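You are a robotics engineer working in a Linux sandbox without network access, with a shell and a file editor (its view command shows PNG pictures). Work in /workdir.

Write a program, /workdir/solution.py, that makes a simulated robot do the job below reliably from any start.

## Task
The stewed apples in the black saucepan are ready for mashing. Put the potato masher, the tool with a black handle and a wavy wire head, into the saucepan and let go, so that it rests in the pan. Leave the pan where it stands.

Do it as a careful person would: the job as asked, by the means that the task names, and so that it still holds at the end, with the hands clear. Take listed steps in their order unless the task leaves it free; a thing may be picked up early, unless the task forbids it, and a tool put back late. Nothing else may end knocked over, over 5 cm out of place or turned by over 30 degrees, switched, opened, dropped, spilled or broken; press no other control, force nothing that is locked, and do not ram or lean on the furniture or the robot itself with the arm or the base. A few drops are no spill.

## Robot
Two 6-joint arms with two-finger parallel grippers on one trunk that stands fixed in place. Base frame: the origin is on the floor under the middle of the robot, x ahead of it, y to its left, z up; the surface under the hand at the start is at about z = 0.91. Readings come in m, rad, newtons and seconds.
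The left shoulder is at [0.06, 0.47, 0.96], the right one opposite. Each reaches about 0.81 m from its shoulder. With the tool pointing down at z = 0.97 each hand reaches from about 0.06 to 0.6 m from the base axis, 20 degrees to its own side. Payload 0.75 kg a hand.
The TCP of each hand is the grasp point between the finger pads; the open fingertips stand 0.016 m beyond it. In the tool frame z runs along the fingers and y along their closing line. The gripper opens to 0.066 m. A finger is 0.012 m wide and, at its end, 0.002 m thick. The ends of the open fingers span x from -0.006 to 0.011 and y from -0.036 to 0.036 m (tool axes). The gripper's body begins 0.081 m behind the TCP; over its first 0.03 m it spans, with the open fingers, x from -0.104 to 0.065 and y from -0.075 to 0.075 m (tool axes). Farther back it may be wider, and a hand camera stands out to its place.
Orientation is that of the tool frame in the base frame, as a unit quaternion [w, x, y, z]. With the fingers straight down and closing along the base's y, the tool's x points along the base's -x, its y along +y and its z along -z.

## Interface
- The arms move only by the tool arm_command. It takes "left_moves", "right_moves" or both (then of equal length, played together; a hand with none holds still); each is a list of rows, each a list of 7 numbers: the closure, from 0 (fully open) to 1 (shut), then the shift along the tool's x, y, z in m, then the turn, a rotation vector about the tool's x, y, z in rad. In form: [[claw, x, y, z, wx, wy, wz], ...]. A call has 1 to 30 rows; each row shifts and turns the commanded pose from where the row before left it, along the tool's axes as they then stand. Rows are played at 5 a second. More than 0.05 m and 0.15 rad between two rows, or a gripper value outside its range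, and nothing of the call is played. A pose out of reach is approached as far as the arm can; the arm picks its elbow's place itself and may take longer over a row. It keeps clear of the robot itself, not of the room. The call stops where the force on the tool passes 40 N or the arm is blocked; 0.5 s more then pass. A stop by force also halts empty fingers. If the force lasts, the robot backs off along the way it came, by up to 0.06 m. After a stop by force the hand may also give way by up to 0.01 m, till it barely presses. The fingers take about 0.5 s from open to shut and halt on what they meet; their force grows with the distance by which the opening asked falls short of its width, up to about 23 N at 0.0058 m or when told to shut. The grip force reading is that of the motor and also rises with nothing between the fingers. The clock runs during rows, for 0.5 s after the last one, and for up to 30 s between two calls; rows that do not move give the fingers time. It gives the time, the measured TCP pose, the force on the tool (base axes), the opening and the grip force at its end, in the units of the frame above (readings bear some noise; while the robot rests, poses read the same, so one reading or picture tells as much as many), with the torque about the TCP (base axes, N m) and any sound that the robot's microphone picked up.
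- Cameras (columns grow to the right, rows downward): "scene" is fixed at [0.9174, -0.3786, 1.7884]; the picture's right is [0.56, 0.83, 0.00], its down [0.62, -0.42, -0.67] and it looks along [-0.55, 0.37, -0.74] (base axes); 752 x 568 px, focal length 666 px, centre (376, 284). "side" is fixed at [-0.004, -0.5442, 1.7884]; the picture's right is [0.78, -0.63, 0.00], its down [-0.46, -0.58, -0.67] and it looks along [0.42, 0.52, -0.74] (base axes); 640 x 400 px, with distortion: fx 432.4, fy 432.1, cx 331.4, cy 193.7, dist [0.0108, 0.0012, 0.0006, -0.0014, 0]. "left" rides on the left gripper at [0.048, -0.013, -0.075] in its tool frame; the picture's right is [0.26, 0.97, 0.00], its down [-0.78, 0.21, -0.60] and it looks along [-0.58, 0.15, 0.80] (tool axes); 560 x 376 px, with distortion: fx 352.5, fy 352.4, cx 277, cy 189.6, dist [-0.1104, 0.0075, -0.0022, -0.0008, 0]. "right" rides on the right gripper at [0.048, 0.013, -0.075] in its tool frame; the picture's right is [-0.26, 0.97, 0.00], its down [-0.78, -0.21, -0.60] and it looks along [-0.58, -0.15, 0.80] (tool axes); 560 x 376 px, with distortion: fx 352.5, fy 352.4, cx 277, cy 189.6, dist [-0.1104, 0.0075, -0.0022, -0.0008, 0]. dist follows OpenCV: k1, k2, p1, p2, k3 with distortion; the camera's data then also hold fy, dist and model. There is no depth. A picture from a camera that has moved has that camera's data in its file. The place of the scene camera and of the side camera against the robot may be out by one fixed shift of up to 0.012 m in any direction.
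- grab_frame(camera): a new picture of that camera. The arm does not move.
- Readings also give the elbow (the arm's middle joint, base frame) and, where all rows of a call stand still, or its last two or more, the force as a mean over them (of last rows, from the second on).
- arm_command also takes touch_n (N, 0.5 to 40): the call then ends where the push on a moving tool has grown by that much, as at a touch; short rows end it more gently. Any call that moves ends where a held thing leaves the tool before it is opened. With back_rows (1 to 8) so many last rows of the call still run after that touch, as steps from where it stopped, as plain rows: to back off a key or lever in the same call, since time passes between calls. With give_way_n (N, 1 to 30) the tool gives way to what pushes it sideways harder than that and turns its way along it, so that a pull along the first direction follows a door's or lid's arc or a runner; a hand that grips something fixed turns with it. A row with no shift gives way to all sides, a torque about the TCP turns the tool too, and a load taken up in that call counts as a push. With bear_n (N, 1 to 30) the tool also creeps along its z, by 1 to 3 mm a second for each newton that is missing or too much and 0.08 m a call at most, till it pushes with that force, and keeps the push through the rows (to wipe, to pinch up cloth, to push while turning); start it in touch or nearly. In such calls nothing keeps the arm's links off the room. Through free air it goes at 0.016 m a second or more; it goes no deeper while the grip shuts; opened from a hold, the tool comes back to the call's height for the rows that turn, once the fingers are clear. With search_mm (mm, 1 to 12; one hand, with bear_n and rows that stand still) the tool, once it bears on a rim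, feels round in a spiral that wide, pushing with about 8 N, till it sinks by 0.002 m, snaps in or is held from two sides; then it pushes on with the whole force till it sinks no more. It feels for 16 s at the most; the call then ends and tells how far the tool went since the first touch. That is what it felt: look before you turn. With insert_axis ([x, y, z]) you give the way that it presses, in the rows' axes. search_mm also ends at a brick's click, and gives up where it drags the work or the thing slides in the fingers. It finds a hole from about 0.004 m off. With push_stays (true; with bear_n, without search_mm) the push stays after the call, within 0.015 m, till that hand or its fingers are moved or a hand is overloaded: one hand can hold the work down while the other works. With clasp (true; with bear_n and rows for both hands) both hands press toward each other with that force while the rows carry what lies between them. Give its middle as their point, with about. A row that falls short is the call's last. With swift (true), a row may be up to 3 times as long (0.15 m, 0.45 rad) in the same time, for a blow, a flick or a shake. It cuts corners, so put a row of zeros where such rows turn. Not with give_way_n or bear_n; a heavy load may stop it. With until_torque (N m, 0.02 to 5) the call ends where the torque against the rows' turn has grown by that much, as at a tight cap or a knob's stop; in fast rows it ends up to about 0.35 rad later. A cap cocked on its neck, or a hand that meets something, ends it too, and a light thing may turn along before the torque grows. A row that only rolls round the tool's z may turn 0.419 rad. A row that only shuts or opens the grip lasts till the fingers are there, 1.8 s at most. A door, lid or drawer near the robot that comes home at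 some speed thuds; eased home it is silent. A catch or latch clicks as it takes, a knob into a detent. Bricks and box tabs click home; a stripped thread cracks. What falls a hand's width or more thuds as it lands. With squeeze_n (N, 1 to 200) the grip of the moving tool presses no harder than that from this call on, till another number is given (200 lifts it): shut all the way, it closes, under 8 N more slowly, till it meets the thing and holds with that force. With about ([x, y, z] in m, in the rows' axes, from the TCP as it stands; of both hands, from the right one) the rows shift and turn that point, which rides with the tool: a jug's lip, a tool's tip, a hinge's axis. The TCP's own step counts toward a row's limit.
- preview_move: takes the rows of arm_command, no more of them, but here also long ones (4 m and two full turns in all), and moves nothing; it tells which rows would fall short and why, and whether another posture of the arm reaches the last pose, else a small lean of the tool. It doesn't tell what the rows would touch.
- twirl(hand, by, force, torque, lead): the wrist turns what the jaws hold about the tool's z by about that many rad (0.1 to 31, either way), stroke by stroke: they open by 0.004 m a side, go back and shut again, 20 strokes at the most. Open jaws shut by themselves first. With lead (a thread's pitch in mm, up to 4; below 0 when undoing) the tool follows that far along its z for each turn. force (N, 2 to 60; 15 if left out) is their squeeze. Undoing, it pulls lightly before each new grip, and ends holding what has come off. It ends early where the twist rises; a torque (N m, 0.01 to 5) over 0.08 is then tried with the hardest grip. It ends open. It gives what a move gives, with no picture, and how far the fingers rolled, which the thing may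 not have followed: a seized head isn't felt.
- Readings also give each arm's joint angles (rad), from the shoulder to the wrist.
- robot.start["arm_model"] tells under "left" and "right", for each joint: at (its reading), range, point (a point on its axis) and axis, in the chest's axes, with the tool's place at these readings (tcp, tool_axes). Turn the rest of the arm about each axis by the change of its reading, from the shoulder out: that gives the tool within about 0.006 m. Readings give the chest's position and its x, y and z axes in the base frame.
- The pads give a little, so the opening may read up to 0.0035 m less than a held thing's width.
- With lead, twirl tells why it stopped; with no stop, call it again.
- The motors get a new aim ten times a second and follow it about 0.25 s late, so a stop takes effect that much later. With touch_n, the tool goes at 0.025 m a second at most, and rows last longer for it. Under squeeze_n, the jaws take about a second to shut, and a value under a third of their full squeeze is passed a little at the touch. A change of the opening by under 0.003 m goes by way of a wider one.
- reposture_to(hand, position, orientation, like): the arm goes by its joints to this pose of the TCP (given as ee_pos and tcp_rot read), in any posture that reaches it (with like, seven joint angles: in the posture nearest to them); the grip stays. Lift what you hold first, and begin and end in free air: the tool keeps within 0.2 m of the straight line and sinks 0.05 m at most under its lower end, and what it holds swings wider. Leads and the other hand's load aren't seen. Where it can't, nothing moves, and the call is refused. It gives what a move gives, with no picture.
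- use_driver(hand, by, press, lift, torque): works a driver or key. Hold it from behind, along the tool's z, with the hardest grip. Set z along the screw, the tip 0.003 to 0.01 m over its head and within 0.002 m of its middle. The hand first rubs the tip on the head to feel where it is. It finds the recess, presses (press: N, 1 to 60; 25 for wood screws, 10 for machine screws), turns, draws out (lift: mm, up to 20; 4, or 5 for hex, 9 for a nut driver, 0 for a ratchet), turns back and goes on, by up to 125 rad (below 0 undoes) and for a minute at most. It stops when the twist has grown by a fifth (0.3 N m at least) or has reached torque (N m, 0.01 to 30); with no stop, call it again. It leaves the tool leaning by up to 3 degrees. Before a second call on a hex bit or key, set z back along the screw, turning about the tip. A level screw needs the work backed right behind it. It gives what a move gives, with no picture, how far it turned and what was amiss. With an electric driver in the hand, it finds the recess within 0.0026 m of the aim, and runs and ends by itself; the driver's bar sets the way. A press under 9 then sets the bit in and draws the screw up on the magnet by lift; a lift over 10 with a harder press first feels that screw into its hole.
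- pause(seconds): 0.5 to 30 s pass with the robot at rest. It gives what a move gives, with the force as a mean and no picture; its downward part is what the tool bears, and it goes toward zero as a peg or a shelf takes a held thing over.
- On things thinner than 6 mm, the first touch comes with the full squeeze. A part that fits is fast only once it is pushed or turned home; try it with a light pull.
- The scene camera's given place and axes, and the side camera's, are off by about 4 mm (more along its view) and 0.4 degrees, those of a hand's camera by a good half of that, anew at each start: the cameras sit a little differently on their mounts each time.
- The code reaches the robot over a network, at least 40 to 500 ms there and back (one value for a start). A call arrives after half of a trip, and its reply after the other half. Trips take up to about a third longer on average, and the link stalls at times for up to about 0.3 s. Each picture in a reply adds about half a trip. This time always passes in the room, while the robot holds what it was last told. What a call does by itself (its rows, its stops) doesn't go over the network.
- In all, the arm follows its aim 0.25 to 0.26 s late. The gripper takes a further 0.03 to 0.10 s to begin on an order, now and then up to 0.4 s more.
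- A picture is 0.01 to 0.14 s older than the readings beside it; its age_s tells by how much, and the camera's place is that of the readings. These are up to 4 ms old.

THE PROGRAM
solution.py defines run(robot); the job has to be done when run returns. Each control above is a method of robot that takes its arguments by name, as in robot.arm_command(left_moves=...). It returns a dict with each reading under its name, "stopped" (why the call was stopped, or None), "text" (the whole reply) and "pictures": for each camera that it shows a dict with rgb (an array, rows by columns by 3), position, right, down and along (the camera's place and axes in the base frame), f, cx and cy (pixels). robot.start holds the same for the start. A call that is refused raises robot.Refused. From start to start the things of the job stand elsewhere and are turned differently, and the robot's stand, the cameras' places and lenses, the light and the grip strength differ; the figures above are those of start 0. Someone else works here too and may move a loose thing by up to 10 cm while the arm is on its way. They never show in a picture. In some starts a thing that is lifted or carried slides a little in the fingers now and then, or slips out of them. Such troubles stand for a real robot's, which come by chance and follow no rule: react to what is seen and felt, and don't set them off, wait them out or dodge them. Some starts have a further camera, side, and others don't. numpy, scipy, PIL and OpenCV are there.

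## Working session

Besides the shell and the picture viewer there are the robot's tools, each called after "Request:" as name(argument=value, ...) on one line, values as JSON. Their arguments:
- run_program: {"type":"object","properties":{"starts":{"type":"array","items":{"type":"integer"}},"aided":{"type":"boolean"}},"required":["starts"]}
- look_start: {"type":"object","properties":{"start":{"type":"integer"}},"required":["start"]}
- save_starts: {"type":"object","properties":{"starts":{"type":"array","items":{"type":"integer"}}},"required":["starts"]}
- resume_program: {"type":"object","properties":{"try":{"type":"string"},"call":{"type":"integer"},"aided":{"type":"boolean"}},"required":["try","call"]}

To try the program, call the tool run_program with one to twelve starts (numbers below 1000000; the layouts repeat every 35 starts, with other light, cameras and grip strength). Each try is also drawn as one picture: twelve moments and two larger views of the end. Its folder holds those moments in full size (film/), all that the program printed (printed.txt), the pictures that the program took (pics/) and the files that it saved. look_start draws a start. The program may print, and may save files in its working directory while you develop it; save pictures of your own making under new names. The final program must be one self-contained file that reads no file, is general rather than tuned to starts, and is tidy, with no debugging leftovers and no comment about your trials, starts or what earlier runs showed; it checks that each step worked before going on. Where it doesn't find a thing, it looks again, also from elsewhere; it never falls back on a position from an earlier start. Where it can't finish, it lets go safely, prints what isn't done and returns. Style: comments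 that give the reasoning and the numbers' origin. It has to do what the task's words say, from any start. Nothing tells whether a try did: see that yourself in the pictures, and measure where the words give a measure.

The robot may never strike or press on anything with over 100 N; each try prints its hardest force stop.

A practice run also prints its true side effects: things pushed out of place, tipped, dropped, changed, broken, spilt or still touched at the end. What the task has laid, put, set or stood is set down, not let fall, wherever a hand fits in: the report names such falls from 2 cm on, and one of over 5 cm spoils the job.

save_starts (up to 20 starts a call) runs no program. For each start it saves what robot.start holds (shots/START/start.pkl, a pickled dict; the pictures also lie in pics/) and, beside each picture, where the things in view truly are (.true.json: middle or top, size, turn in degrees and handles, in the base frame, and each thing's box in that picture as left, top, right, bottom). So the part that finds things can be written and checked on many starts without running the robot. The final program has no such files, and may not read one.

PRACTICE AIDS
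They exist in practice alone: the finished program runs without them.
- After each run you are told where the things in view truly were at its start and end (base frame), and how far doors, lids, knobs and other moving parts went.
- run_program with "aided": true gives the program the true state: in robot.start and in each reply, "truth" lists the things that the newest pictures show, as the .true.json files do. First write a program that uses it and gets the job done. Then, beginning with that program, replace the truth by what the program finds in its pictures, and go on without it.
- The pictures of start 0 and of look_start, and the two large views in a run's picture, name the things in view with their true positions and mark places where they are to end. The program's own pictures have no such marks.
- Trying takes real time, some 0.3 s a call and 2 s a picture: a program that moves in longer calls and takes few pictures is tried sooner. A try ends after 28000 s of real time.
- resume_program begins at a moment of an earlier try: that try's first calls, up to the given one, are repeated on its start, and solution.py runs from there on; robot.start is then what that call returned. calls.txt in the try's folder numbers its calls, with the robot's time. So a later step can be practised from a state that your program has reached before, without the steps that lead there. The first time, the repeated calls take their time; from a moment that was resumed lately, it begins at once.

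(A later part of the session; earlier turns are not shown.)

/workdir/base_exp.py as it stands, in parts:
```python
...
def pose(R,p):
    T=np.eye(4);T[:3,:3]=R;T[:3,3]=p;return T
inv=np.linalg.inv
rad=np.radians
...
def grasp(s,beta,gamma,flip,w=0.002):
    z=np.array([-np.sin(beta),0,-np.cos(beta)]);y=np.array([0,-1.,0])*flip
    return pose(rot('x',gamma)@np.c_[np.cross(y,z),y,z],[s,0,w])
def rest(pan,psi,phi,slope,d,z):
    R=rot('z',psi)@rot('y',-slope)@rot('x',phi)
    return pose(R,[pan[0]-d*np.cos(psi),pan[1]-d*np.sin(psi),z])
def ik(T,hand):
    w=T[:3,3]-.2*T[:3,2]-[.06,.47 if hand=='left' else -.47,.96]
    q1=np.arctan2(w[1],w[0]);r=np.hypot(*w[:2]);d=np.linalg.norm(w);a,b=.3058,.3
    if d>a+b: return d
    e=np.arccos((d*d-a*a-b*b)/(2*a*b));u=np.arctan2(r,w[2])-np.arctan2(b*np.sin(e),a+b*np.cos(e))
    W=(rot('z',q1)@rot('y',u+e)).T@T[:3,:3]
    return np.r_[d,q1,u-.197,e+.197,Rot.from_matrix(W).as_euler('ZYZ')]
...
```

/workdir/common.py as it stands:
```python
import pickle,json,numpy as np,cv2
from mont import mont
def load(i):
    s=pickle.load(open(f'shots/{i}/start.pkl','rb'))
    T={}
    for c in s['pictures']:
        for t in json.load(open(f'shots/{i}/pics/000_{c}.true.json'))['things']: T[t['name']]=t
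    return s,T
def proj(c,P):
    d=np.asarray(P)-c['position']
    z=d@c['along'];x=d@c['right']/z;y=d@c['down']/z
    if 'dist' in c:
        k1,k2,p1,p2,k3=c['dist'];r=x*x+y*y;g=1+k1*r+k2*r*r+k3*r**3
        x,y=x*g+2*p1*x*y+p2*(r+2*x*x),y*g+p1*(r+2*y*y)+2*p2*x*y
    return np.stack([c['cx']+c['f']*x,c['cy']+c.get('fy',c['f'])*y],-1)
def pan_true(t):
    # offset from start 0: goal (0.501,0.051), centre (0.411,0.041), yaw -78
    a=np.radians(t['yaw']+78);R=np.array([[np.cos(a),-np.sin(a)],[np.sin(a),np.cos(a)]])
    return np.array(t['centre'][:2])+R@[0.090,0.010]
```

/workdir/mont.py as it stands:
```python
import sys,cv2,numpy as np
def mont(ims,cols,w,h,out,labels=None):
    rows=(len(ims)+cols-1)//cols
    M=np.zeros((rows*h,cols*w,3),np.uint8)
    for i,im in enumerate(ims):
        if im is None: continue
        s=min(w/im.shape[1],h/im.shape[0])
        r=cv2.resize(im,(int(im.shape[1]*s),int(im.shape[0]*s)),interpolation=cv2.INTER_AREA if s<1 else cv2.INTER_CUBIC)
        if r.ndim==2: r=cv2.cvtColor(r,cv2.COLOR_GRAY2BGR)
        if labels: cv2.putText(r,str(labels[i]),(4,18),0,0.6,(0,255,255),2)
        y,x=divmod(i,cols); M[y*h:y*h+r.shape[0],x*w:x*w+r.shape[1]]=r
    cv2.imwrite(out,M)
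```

```bash
cd /workdir; for s in 35 70 105 140 175 210; do echo == $s; grep "right {\|^want\|stopped\|^d .*right" runs/006_start$s/printed.txt | sed "s/'name': 'potato masher', //; s/'size': \[[^]]*\], //; s/, 'foot.*//; s/    right {'centre'://" | cut -c1-250 | sed '2,3d'; grep "^t " runs/006_start$s/printed.txt | sed -n '7p' | sed 's/.* w /w /'; done; python -c "
from common import *
import glob
ims=[];L=[]
for s in (70,105,140,210):
    f=sorted(glob.glob(f'runs/006_start{s}/pics/*.png'))[4:]
    for i in (-7,-6,-3,-2): ims.append((255*(cv2.imread(f[i])/255.)**.7).astype(np.uint8));L.append(str(s)+f[i][-14:-4])
mont(ims,4,480,340,'v/z.png',L)"
```

```text
== 35
d 0.0 ['scene', 'right', 'left', 'side']
t 9.7 cmd [ 0.3259 -0.2658  0.9192] err [ 0.0012 -0.002   0.0092] [ 0.1 -1.3  0.8] F [0.4, 2.4, -1.0] [0.05, -0.02, 0.08] w 0.0517 0.0 stopped in row 1 (right hand): the force on the tool passed its limit at 40 N (the readings are from after the stop
 [0.415, -0.251, 0.939], 'yaw': 99.0, 'tilt': 1
 [0.411, -0.252, 0.977], 'yaw': 99.0, 'tilt': 2
 [0.529, -0.054, 1.105], 'yaw': -165.0, 'tilt': 58
 [0.519, -0.039, 1.079], 'yaw': -137.0, 'tilt': 61
 [0.517, -0.035, 1.042], 'yaw': -120.0, 'tilt': 67
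want [ 0.52   -0.0405  1.0433  1.    ]
 [0.625, -0.012, 0.93], 'yaw': -12.0, 'tilt': 139
 [0.625, -0.012, 0.93], 'yaw': -12.0, 'tilt': 139
w 0.0294 32.4 None []
== 70
d 0.05 ['scene', 'right', 'left', 'side']
t 6.9 cmd [ 0.3246 -0.2658  0.9203] err [ 0.0011 -0.0008  0.0086] [ 0.4 -1.5 -0.1] F [0.6, -3.2, 0.8] [0.38, -0.03, 0.18] w 0.0605 0.1 stopped in row 1 (right hand): the force on the tool passed its limit at 40 N (the readings are from after the stop
 [0.415, -0.251, 0.939], 'yaw': 98.0, 'tilt': 1
 [0.411, -0.251, 0.96], 'yaw': 98.0, 'tilt': 8
 [0.569, -0.047, 1.082], 'yaw': -167.0, 'tilt': 64
 [0.567, -0.034, 1.081], 'yaw': -157.0, 'tilt': 71
 [0.55, 0.019, 1.058], 'yaw': 176.0, 'tilt': 54
want [ 0.5107 -0.0057  1.0243  1.    ]
 [0.676, 0.017, 0.93], 'yaw': -34.0, 'tilt': 139
 [0.676, 0.017, 0.93], 'yaw': -34.0, 'tilt': 139
w 0.0296 20.9 None []
== 105
d 0.025 ['scene', 'right', 'left', 'side']
 [0.414, -0.253, 0.939], 'yaw': 98.0, 'tilt': 1
 [0.414, -0.251, 0.939], 'yaw': 96.0, 'tilt': 1
 [0.414, -0.251, 0.965], 'yaw': 97.0, 'tilt': 2
 [0.528, -0.048, 1.107], 'yaw': -166.0, 'tilt': 57
 [0.522, -0.037, 1.075], 'yaw': -138.0, 'tilt': 62
 [0.514, -0.018, 1.032], 'yaw': -126.0, 'tilt': 65
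want [ 0.5157 -0.0244  1.0328  1.    ]
 [0.523, -0.007, 1.025], 'yaw': -152.0, 'tilt': 41
 [0.643, -0.01, 0.931], 'yaw': -34.0, 'tilt': 135
w 0.0302 31.9 None []
== 140
d 0.05 ['scene', 'right', 'left', 'side']
t 7.5 cmd [ 0.3266 -0.2659  0.9206] err [ 0.0008 -0.0041  0.0083] [-0.4 -1.1 -0.3] F [1.7, -1.3, -1.6] [0.4, 0.0, 0.11] w 0.0431 0.1 stopped in row 1 (right hand): the force on the tool passed its limit at 40 N (the readings are from after the stop);
 [0.416, -0.252, 0.939], 'yaw': 99.0, 'tilt': 1
 [0.411, -0.25, 0.975], 'yaw': 100.0, 'tilt': 2
 [0.524, -0.051, 1.107], 'yaw': -163.0, 'tilt': 58
 [0.518, -0.04, 1.077], 'yaw': -136.0, 'tilt': 60
 [0.502, -0.003, 1.02], 'yaw': -128.0, 'tilt': 61
want [ 0.5107 -0.0057  1.0243  1.    ]
 [0.5, -0.003, 1.018], 'yaw': -126.0, 'tilt': 62
 [0.499, -0.002, 1.018], 'yaw': -126.0, 'tilt': 62
w 0.0297 33.0 None []
== 175
d 0.0 ['scene', 'right', 'left', 'side']
t 7.2 cmd [ 0.3227 -0.2696  0.9189] err [ 0.0057 -0.0024  0.0095] [-0.4 -1.9  0.4] F [2.9, 1.6, -1.2] [-0.09, 0.08, -0.11] w 0.0338 3.4 stopped in row 1 (right hand): the force on the tool passed its limit at 40 N (the readings are from after the sto
 [0.416, -0.255, 0.939], 'yaw': 99.0, 'tilt': 1
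 [0.411, -0.248, 0.975], 'yaw': 100.0, 'tilt': 1
 [0.525, -0.053, 1.109], 'yaw': -162.0, 'tilt': 58
 [0.52, -0.038, 1.078], 'yaw': -137.0, 'tilt': 60
 [0.512, -0.036, 1.035], 'yaw': -120.0, 'tilt': 65
want [ 0.52   -0.0405  1.0433  1.    ]
 [0.522, -0.033, 1.028], 'yaw': -135.0, 'tilt': 52
 [0.642, -0.015, 0.932], 'yaw': -32.0, 'tilt': 134
w 0.0295 32.5 None []
== 210
d 0.0 ['scene', 'right', 'left', 'side']
t 6.7 cmd [ 0.3254 -0.265   0.9196] err [-0.001  -0.0002  0.0088] [ 0.2 -1.2  0.7] F [-3.7, -3.2, -2.4] [0.24, -0.01, 0.12] w 0.0616 0.1 stopped in row 1 (right hand): the force on the tool passed its limit at 46 N (the readings are from after the st
 [0.414, -0.252, 0.939], 'yaw': 98.0, 'tilt': 1
 [0.414, -0.259, 0.978], 'yaw': 96.0, 'tilt': 1
 [0.527, -0.049, 1.112], 'yaw': -169.0, 'tilt': 57
 [0.522, -0.037, 1.081], 'yaw': -140.0, 'tilt': 60
 [0.52, -0.035, 1.039], 'yaw': -122.0, 'tilt': 66
want [ 0.52   -0.0405  1.0433  1.    ]
 [0.554, -0.056, 1.012], 'yaw': -157.0, 'tilt': 44
 [0.554, -0.056, 1.012], 'yaw': -157.0, 'tilt': 44
w 0.0296 33.3 None []
```

View /workdir/v/z.png

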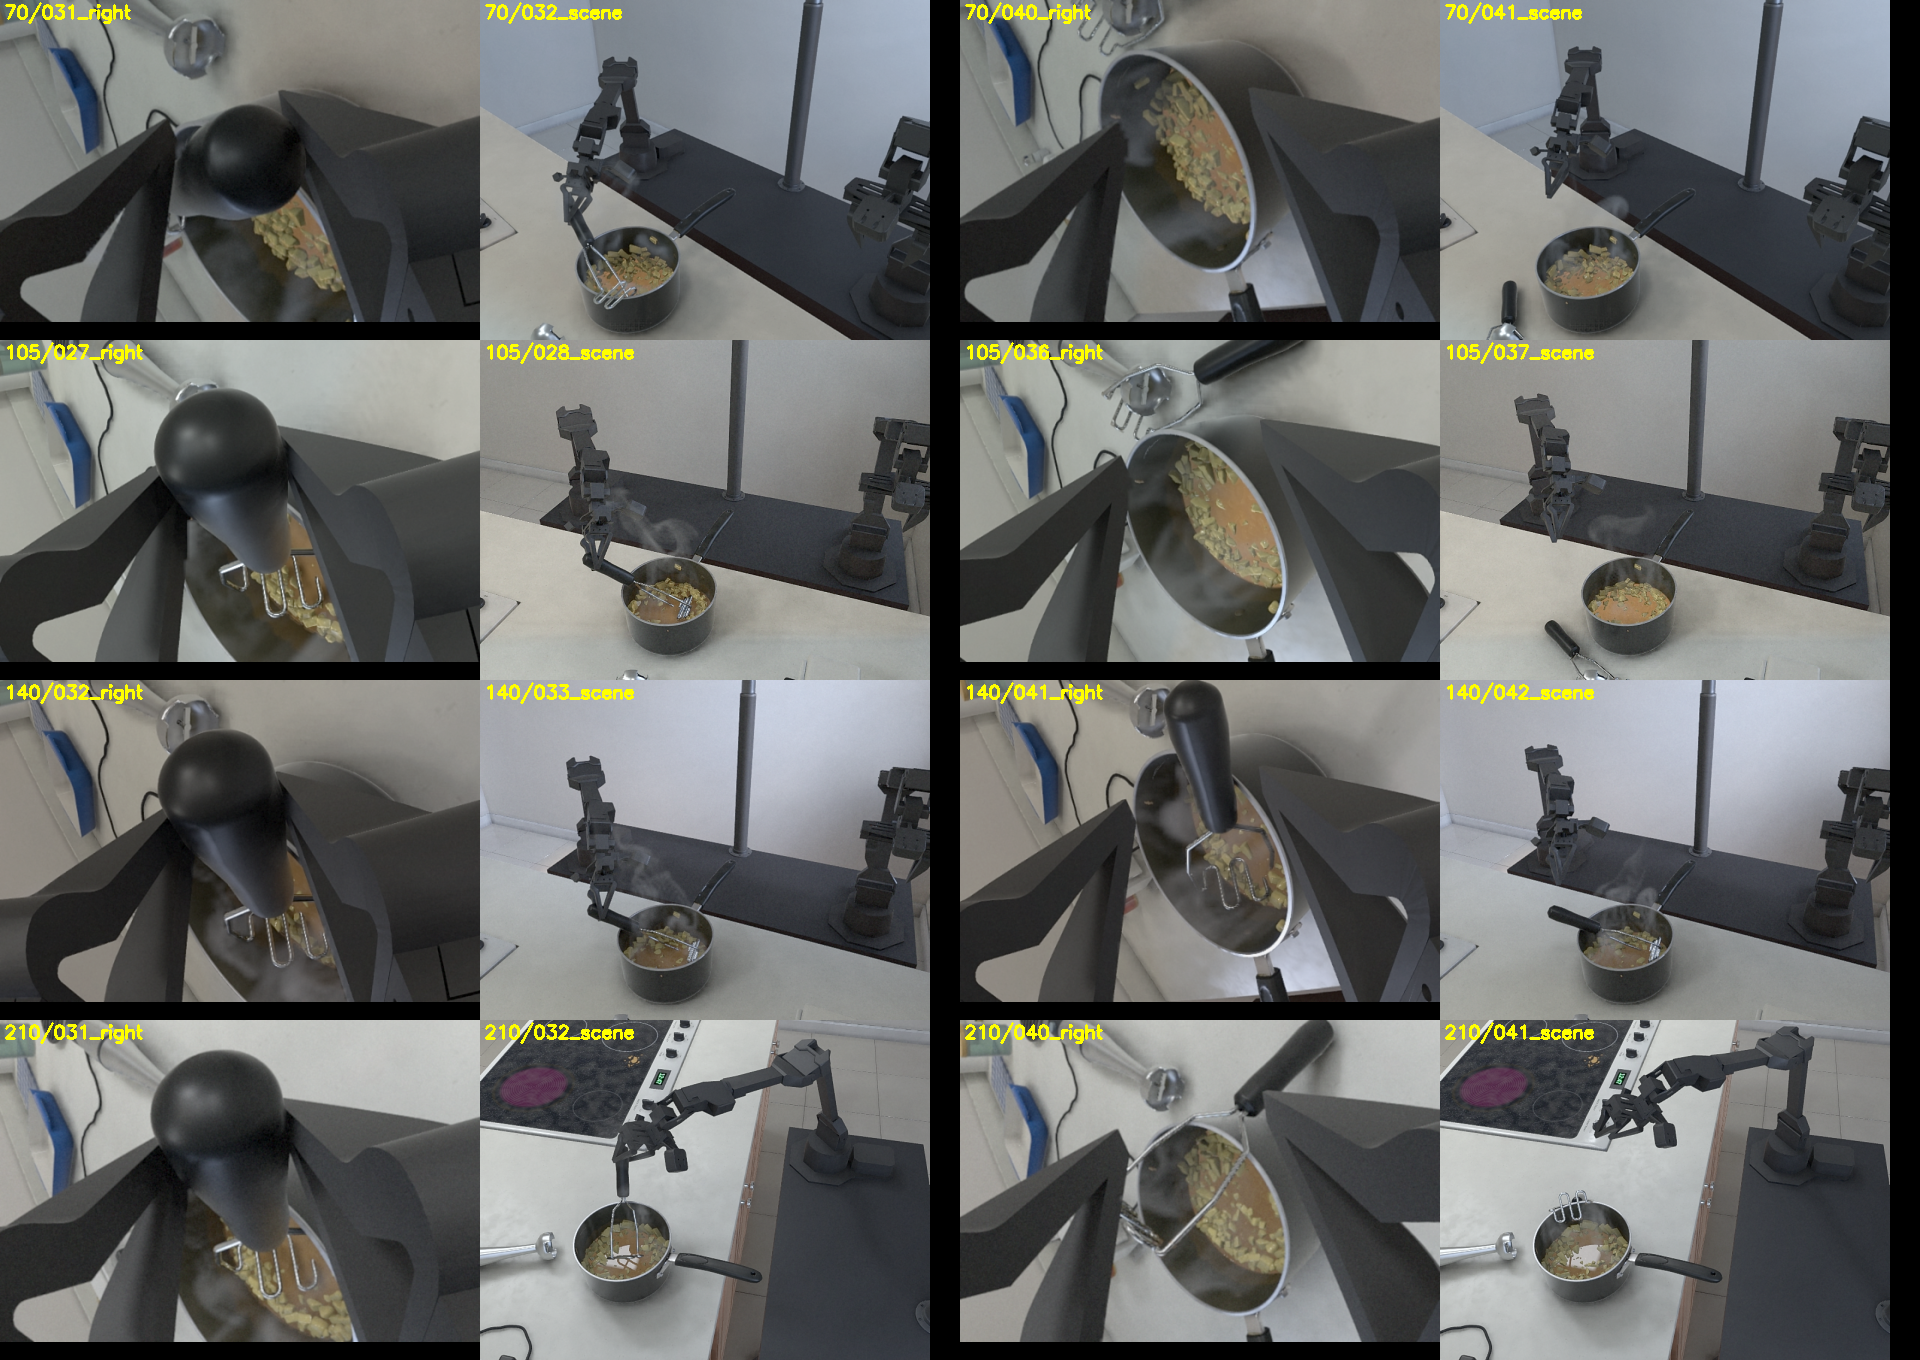

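```bash
cd /workdir; cat > fing.py <<'E'
from common import *
from base_exp import *
ims=[]
def finger(h,sg):
    P=[(-.006,0,.016),(.011,0,.016),(.011,.003,.016),(-.006,.003,.016),(-.024,0,-.045),(.024,0,-.045),(.024,.02,-.045),(-.024,.02,-.045),(-.012,0,-.07),(.012,0,-.07),(.012,.022,-.07),(-.012,.022,-.07)]
    return np.array([(x,sg*(h+y),z,1) for x,y,z in P])
for run,k in (('003_start0',0),('003_start0',6),('004_start0',2),('006_start140',-3)):
    r=pickle.load(open(f'runs/{run}/log.pkl','rb'))[k];c=r['pictures']['right']
    T=pose(Rot.from_quat(r['right_tcp_rot'],scalar_first=True).as_matrix(),r['right_ee_pos'])
    im=cv2.resize((255*(c['rgb'][...,::-1]/255.)**.5).astype(np.uint8),None,fx=1.5,fy=1.5)
    for sg in (1,-1):
        q=(proj(c,(finger(r['right_gripper_width']/2,sg)@T.T)[:,:3])*1.5).astype(int)
        for a,b in [(0,1),(1,2),(2,3),(3,0),(4,5),(5,6),(6,7),(7,4),(0,4),(1,5),(2,6),(3,7)]: cv2.line(im,tuple(q[a]),tuple(q[b]),(0,0,255),1)
    ims.append(im)
print(r.keys())
mont(ims,2,700,470,'v/z.png')
E
python fing.py; grep stopped runs/006_start105/printed.txt runs/006_start105/calls.txt | cut -c1-400;  grep stopped runs/006_start35/printed.txt | cut -c100-500; cat runs/006_start105/calls.txt | head -12
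```

```text
runs/006_start105/printed.txt:t 6.7 cmd [ 0.329  -0.2651  0.9166] err [-0.0061  0.      0.0122] [ 1.7 -1.4 -0.4] F [-1.6, -1.2, 0.1] [0.06, -0.16, 0.09] w 0.0659 0.1 stopped in row 1 (right hand): the force on the tool passed its limit at 40 N (the readings are from after the stop); the commanded pose is now the measured one []
0] [0.05, -0.02, 0.08] w 0.0517 0.0 stopped in row 1 (right hand): the force on the tool passed its limit at 40 N (the readings are from after the stop); the commanded pose is now the measured one []
1 2.4 s arm_command
2 2.6 s grab_frame
3 4.9 s arm_command
4 5.8 s arm_command
5 6.7 s arm_command
6 6.9 s grab_frame
7 8.8 s arm_command
8 8.9 s grab_frame
9 10.5 s arm_command
10 10.6 s grab_frame
11 12.3 s arm_command
12 16.7 s arm_commandTraceback (most recent call last):
  File "/workdir/fing.py", line 9, in <module>
    T=pose(Rot.from_quat(r['right_tcp_rot'],scalar_first=True).as_matrix(),r['right_ee_pos'])
                         ~^^^^^^^^^^^^^^^^^
KeyError: 'right_tcp_rot'
```

View /workdir/v/z.png

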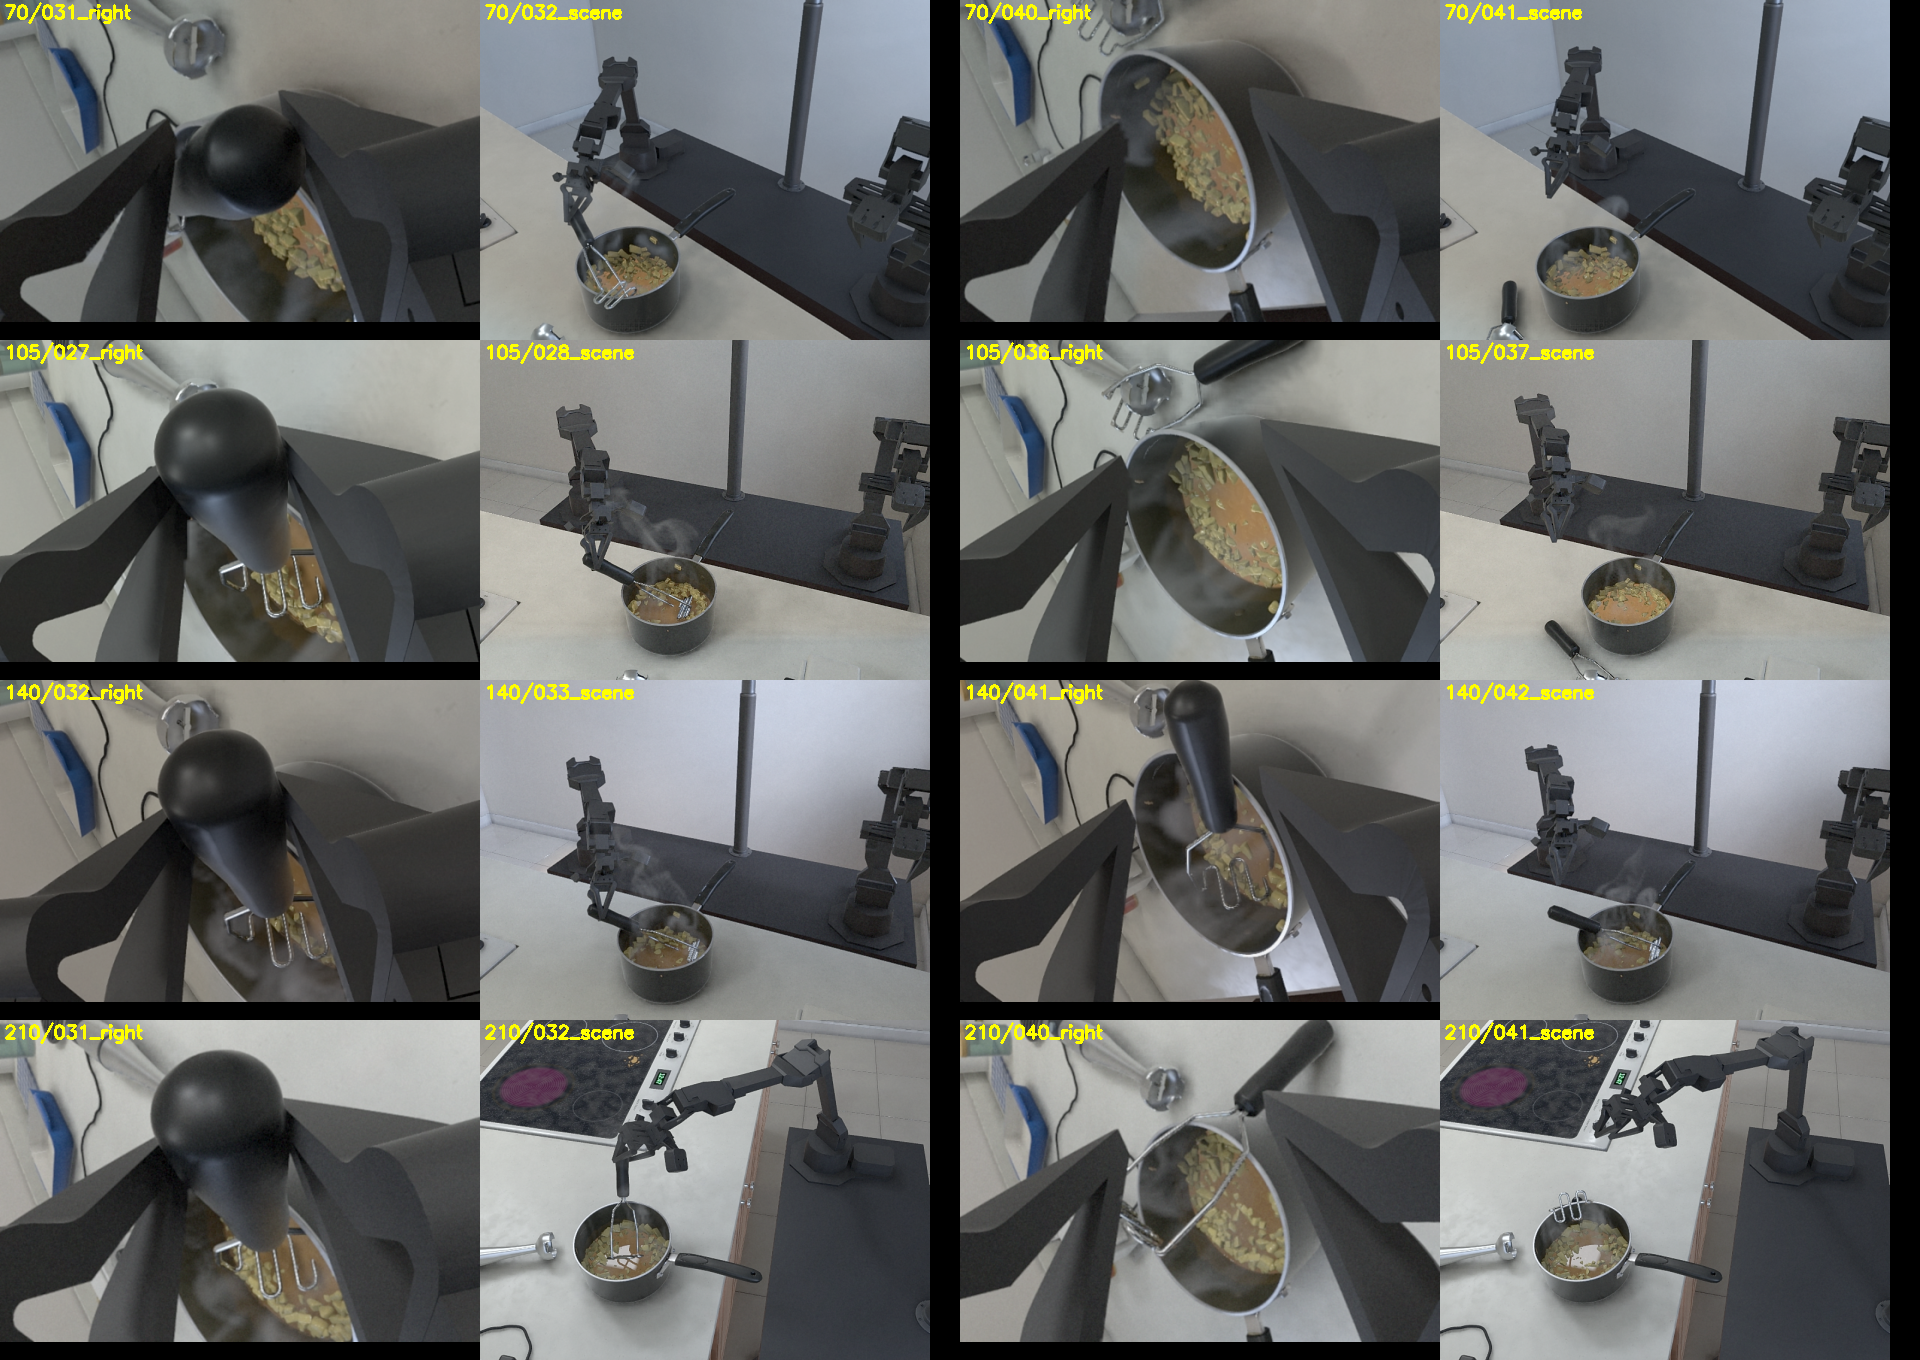

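```bash
cd /workdir; python - <<'E'
s=open('fing.py').read()
s=s.replace("""T=pose(Rot.from_quat(r['right_tcp_rot'],scalar_first=True).as_matrix(),r['right_ee_pos'])""","""s0=load(0)[0];cp=lambda c:pose(np.c_[c['right'],c['down'],c['along']],c['position'])
    T=cp(c)@inv(cp(s0['pictures']['right']))@pose(Rot.from_quat(s0['right_tcp_rot'],scalar_first=True).as_matrix(),s0['right_ee_pos'])""")
s=s.replace("for run,k in (('003_start0',0),('003_start0',6),('004_start0',2),('006_start140',-3))","for run,k,w in (('003_start0',0,.066),('003_start0',6,0),('004_start0',2,.027),('004_start0',-3,.0426))").replace("r['right_gripper_width']","w")
open('fing.py','w').write(s)
E
python fing.py; python -c "
from common import *
from base_exp import *
for i in range(5):
    s0=load(i)[0];cp=lambda c:pose(np.c_[c['right'],c['down'],c['along']],c['position'])
    X=inv(pose(Rot.from_quat(s0['right_tcp_rot'],scalar_first=True).as_matrix(),s0['right_ee_pos']))@cp(s0['pictures']['right']);print(X[:3,3],X[:3,2],s0['pictures']['right']['f'])
"
```

```text
dict_keys(['stopped', 'text', 'taken', 'truth', 'pictures'])
[ 0.0473  0.0119 -0.0751] [-0.5792 -0.1508  0.801 ] 352.5
[ 0.0486  0.0132 -0.0752] [-0.5779 -0.1528  0.8017] 352.5
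[ 0.0474  0.0118 -0.0752] [-0.5769 -0.1535  0.8023] 352.5
[ 0.0479  0.0133 -0.0752] [-0.5764 -0.1533  0.8026] 352.5
[ 0.0483  0.0124 -0.075 ] [-0.5753 -0.1533  0.8034] 352.5
```

View /workdir/v/z.png

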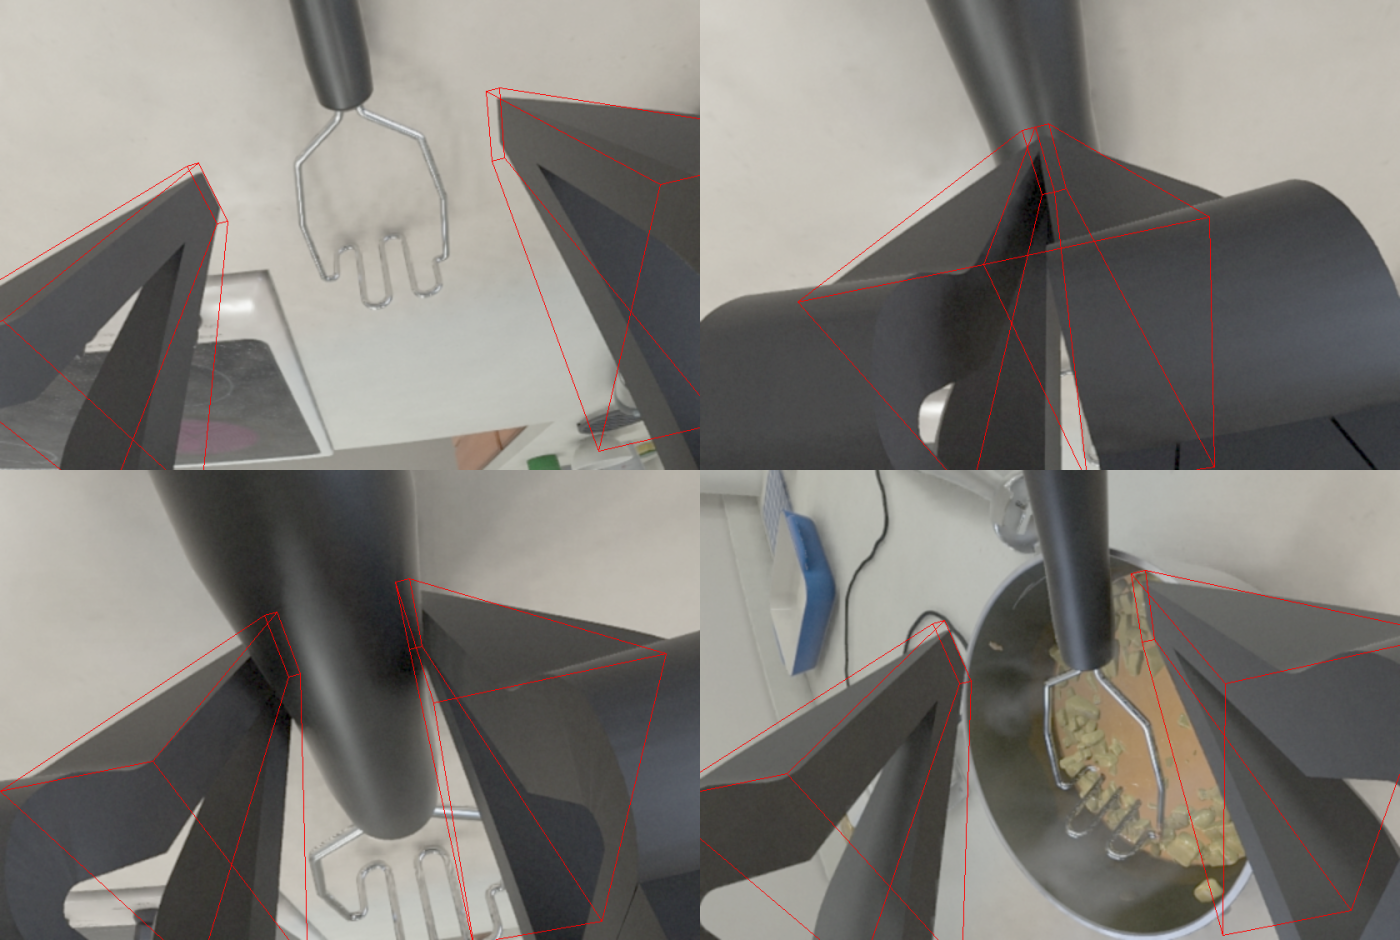

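```bash
cd /workdir; cat > clr.py <<'E'
from common import *
from base_exp import *
def hand_pts(h):
    P=[]
    for sg in (1,-1):
        for t in np.linspace(0,1.15,16):
            for f in np.linspace(0,1,5):
                x=(1-t)*(-.005+.015*f)+t*(-.024+.048*f)
                P.append((x,sg*(h+.003+.02*t),.016-.061*t,1))
        for x in (-.03,0,.03):
            for y in (.025,.05,.075): P.append((x,sg*y,-.081,1))
        P+= [(-.104,sg*.025,-.085,1),(-.07,sg*.025,-.081,1),(.065,sg*.03,-.075,1)]
    return np.array(P)
def clear(P):
    r=np.hypot(P[:,0],P[:,1]);return np.hypot(r-.101,np.maximum(P[:,2]-1.027,0)).min()-.002
d=.068;sl=np.arctan2(1.044-.958,.1+d)
print('rise needed (mm) for 3mm clearance; phi=0,15,30,40,50,60,70')
for s in (.155,.165,.175,.185,.195):
  for beta in (-15,0,15,30,45):
    out=[]
    for phi in (0,15,30,40,50,60,70):
        for rise in range(60,-1,-1):
            sl=np.arctan2(1.044+rise/1e3-.958,.1+d)
            P=hand_pts(.019)@(rest([0,0],0,rad(phi),sl,d,.958)@grasp(s,rad(beta),0,1)).T
            if clear(P)<.003: break
        out.append(rise)
    print(s,beta,out)
print('min |phi| per layout (right,left) for beta 0,20,40; s=.165')
for i in range(35):
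    s0,T=load(i);pan=pan_true(T['saucepan']);hd=rad(T['saucepan']['yaw']-112);o=[]
    for hand in ('right','left'):
      for beta in (0,20,40):
        G=grasp(.165,rad(beta),0,1);best=None
        for phi in range(0,90,5):
            for sg in (1,-1):
              for psi in rad(np.arange(0,360,15)):
                if np.cos(psi-hd)>.85: continue
                q=ik(rest(pan,psi,rad(sg*phi),rad(22),.04,1.0)@G,hand)
                if np.ndim(q) and q[0]<.585: best=phi;break
            if best is not None:break
        o.append(best)
    print(i,pan.round(2),o[:3],o[3:],end=' | ' if i%2==0 else '\n')
E
python clr.py
```

```text
rise needed (mm) for 3mm clearance; phi=0,15,30,40,50,60,70
0.155 -15 [0, 0, 9, 53, 60, 60, 60]
0.155 0 [0, 0, 0, 60, 60, 60, 60]
0.155 15 [0, 0, 0, 3, 9, 18, 42]
0.155 30 [0, 0, 3, 8, 13, 18, 33]
0.155 45 [0, 0, 8, 13, 17, 22, 25]
0.165 -15 [1, 7, 12, 14, 16, 18, 60]
0.165 0 [2, 7, 10, 12, 13, 20, 36]
0.165 15 [0, 2, 7, 11, 14, 18, 38]
0.165 30 [0, 2, 8, 12, 16, 19, 26]
0.165 45 [0, 4, 11, 15, 18, 20, 22]
0.175 -15 [4, 10, 15, 16, 18, 30, 45]
0.175 0 [5, 10, 15, 17, 18, 18, 31]
0.175 15 [7, 13, 17, 19, 20, 20, 28]
0.175 30 [7, 12, 16, 18, 19, 20, 20]
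0.175 45 [2, 9, 15, 17, 19, 20, 20]
0.185 -15 [2, 8, 13, 15, 17, 35, 60]
0.185 0 [5, 11, 15, 17, 18, 18, 35]
0.185 15 [4, 10, 14, 16, 18, 18, 20]
0.185 30 [5, 11, 15, 17, 18, 18, 17]
0.185 45 [7, 13, 18, 19, 20, 20, 19]
0.195 -15 [0, 0, 0, 5, 10, 19, 48]
0.195 0 [0, 0, 0, 1, 6, 11, 20]
0.195 15 [0, 0, 0, 0, 0, 10, 11]
0.195 30 [0, 4, 9, 12, 14, 15, 15]
0.195 45 [0, 3, 8, 11, 13, 14, 14]
min |phi| per layout (right,left) for beta 0,20,40; s=.165
0 [0.5  0.05] [45, 40, 10] [25, 10, 0] | 1 [0.55 0.15] [80, 75, 65] [20, 0, 0]
2 [0.56 0.07] [60, 55, 40] [35, 25, 0] | 3 [0.49 0.06] [45, 40, 10] [25, 10, 0]
4 [0.5  0.11] [60, 50, 40] [15, 0, 0] | 5 [0.5 0.1] [55, 50, 35] [15, 0, 0]
6 [0.5  0.09] [50, 45, 30] [20, 0, 0] | 7 [0.58 0.15] [None, 85, 75] [25, 15, 0]
8 [0.49 0.05] [45, 35, 0] [25, 5, 0] | 9 [0.59 0.15] [None, 85, 80] [30, 20, 0]
10 [0.4  0.09] [40, 30, 0] [0, 0, 0] | 11 [0.49 0.17] [70, 65, 55] [0, 0, 0]
12 [0.42 0.02] [25, 10, 0] [20, 0, 0] | 13 [0.42 0.04] [30, 20, 0] [10, 0, 0]
14 [0.5  0.04] [45, 35, 0] [30, 15, 0] | 15 [0.43 0.03] [30, 20, 0] [15, 0, 0]
16 [0.46 0.12] [55, 45, 30] [0, 0, 0] | 17 [ 0.56 -0.04] [40, 30, 0] [55, 50, 35]
18 [0.4  0.14] [50, 45, 25] [0, 0, 0] | 19 [0.39 0.11] [40, 35, 15] [0, 0, 0]
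20 [0.49 0.07] [50, 40, 20] [20, 0, 0] | 21 [0.44 0.08] [40, 35, 0] [5, 0, 0]
22 [0.5  0.14] [65, 60, 50] [5, 0, 0] | 23 [0.49 0.12] [60, 55, 40] [10, 0, 0]
24 [0.4  0.06] [35, 25, 0] [0, 0, 0] | 25 [0.5  0.11] [60, 50, 40] [15, 0, 0]
26 [0.51 0.23] [None, None, 85] [0, 0, 0] | 27 [0.35 0.11] [35, 25, 0] [0, 0, 0]
28 [0.5  0.19] [80, 70, 65] [0, 0, 0] | 29 [0.45 0.06] [40, 30, 0] [15, 0, 0]
30 [0.52 0.04] [45, 40, 15] [30, 20, 0] | 31 [0.5  0.15] [70, 65, 55] [5, 0, 0]
32 [ 0.54 -0.04] [35, 25, 0] [50, 45, 25] | 33 [0.48 0.06] [45, 40, 10] [20, 0, 0]
34 [0.49 0.04] [40, 35, 0] [25, 5, 0] | 
```

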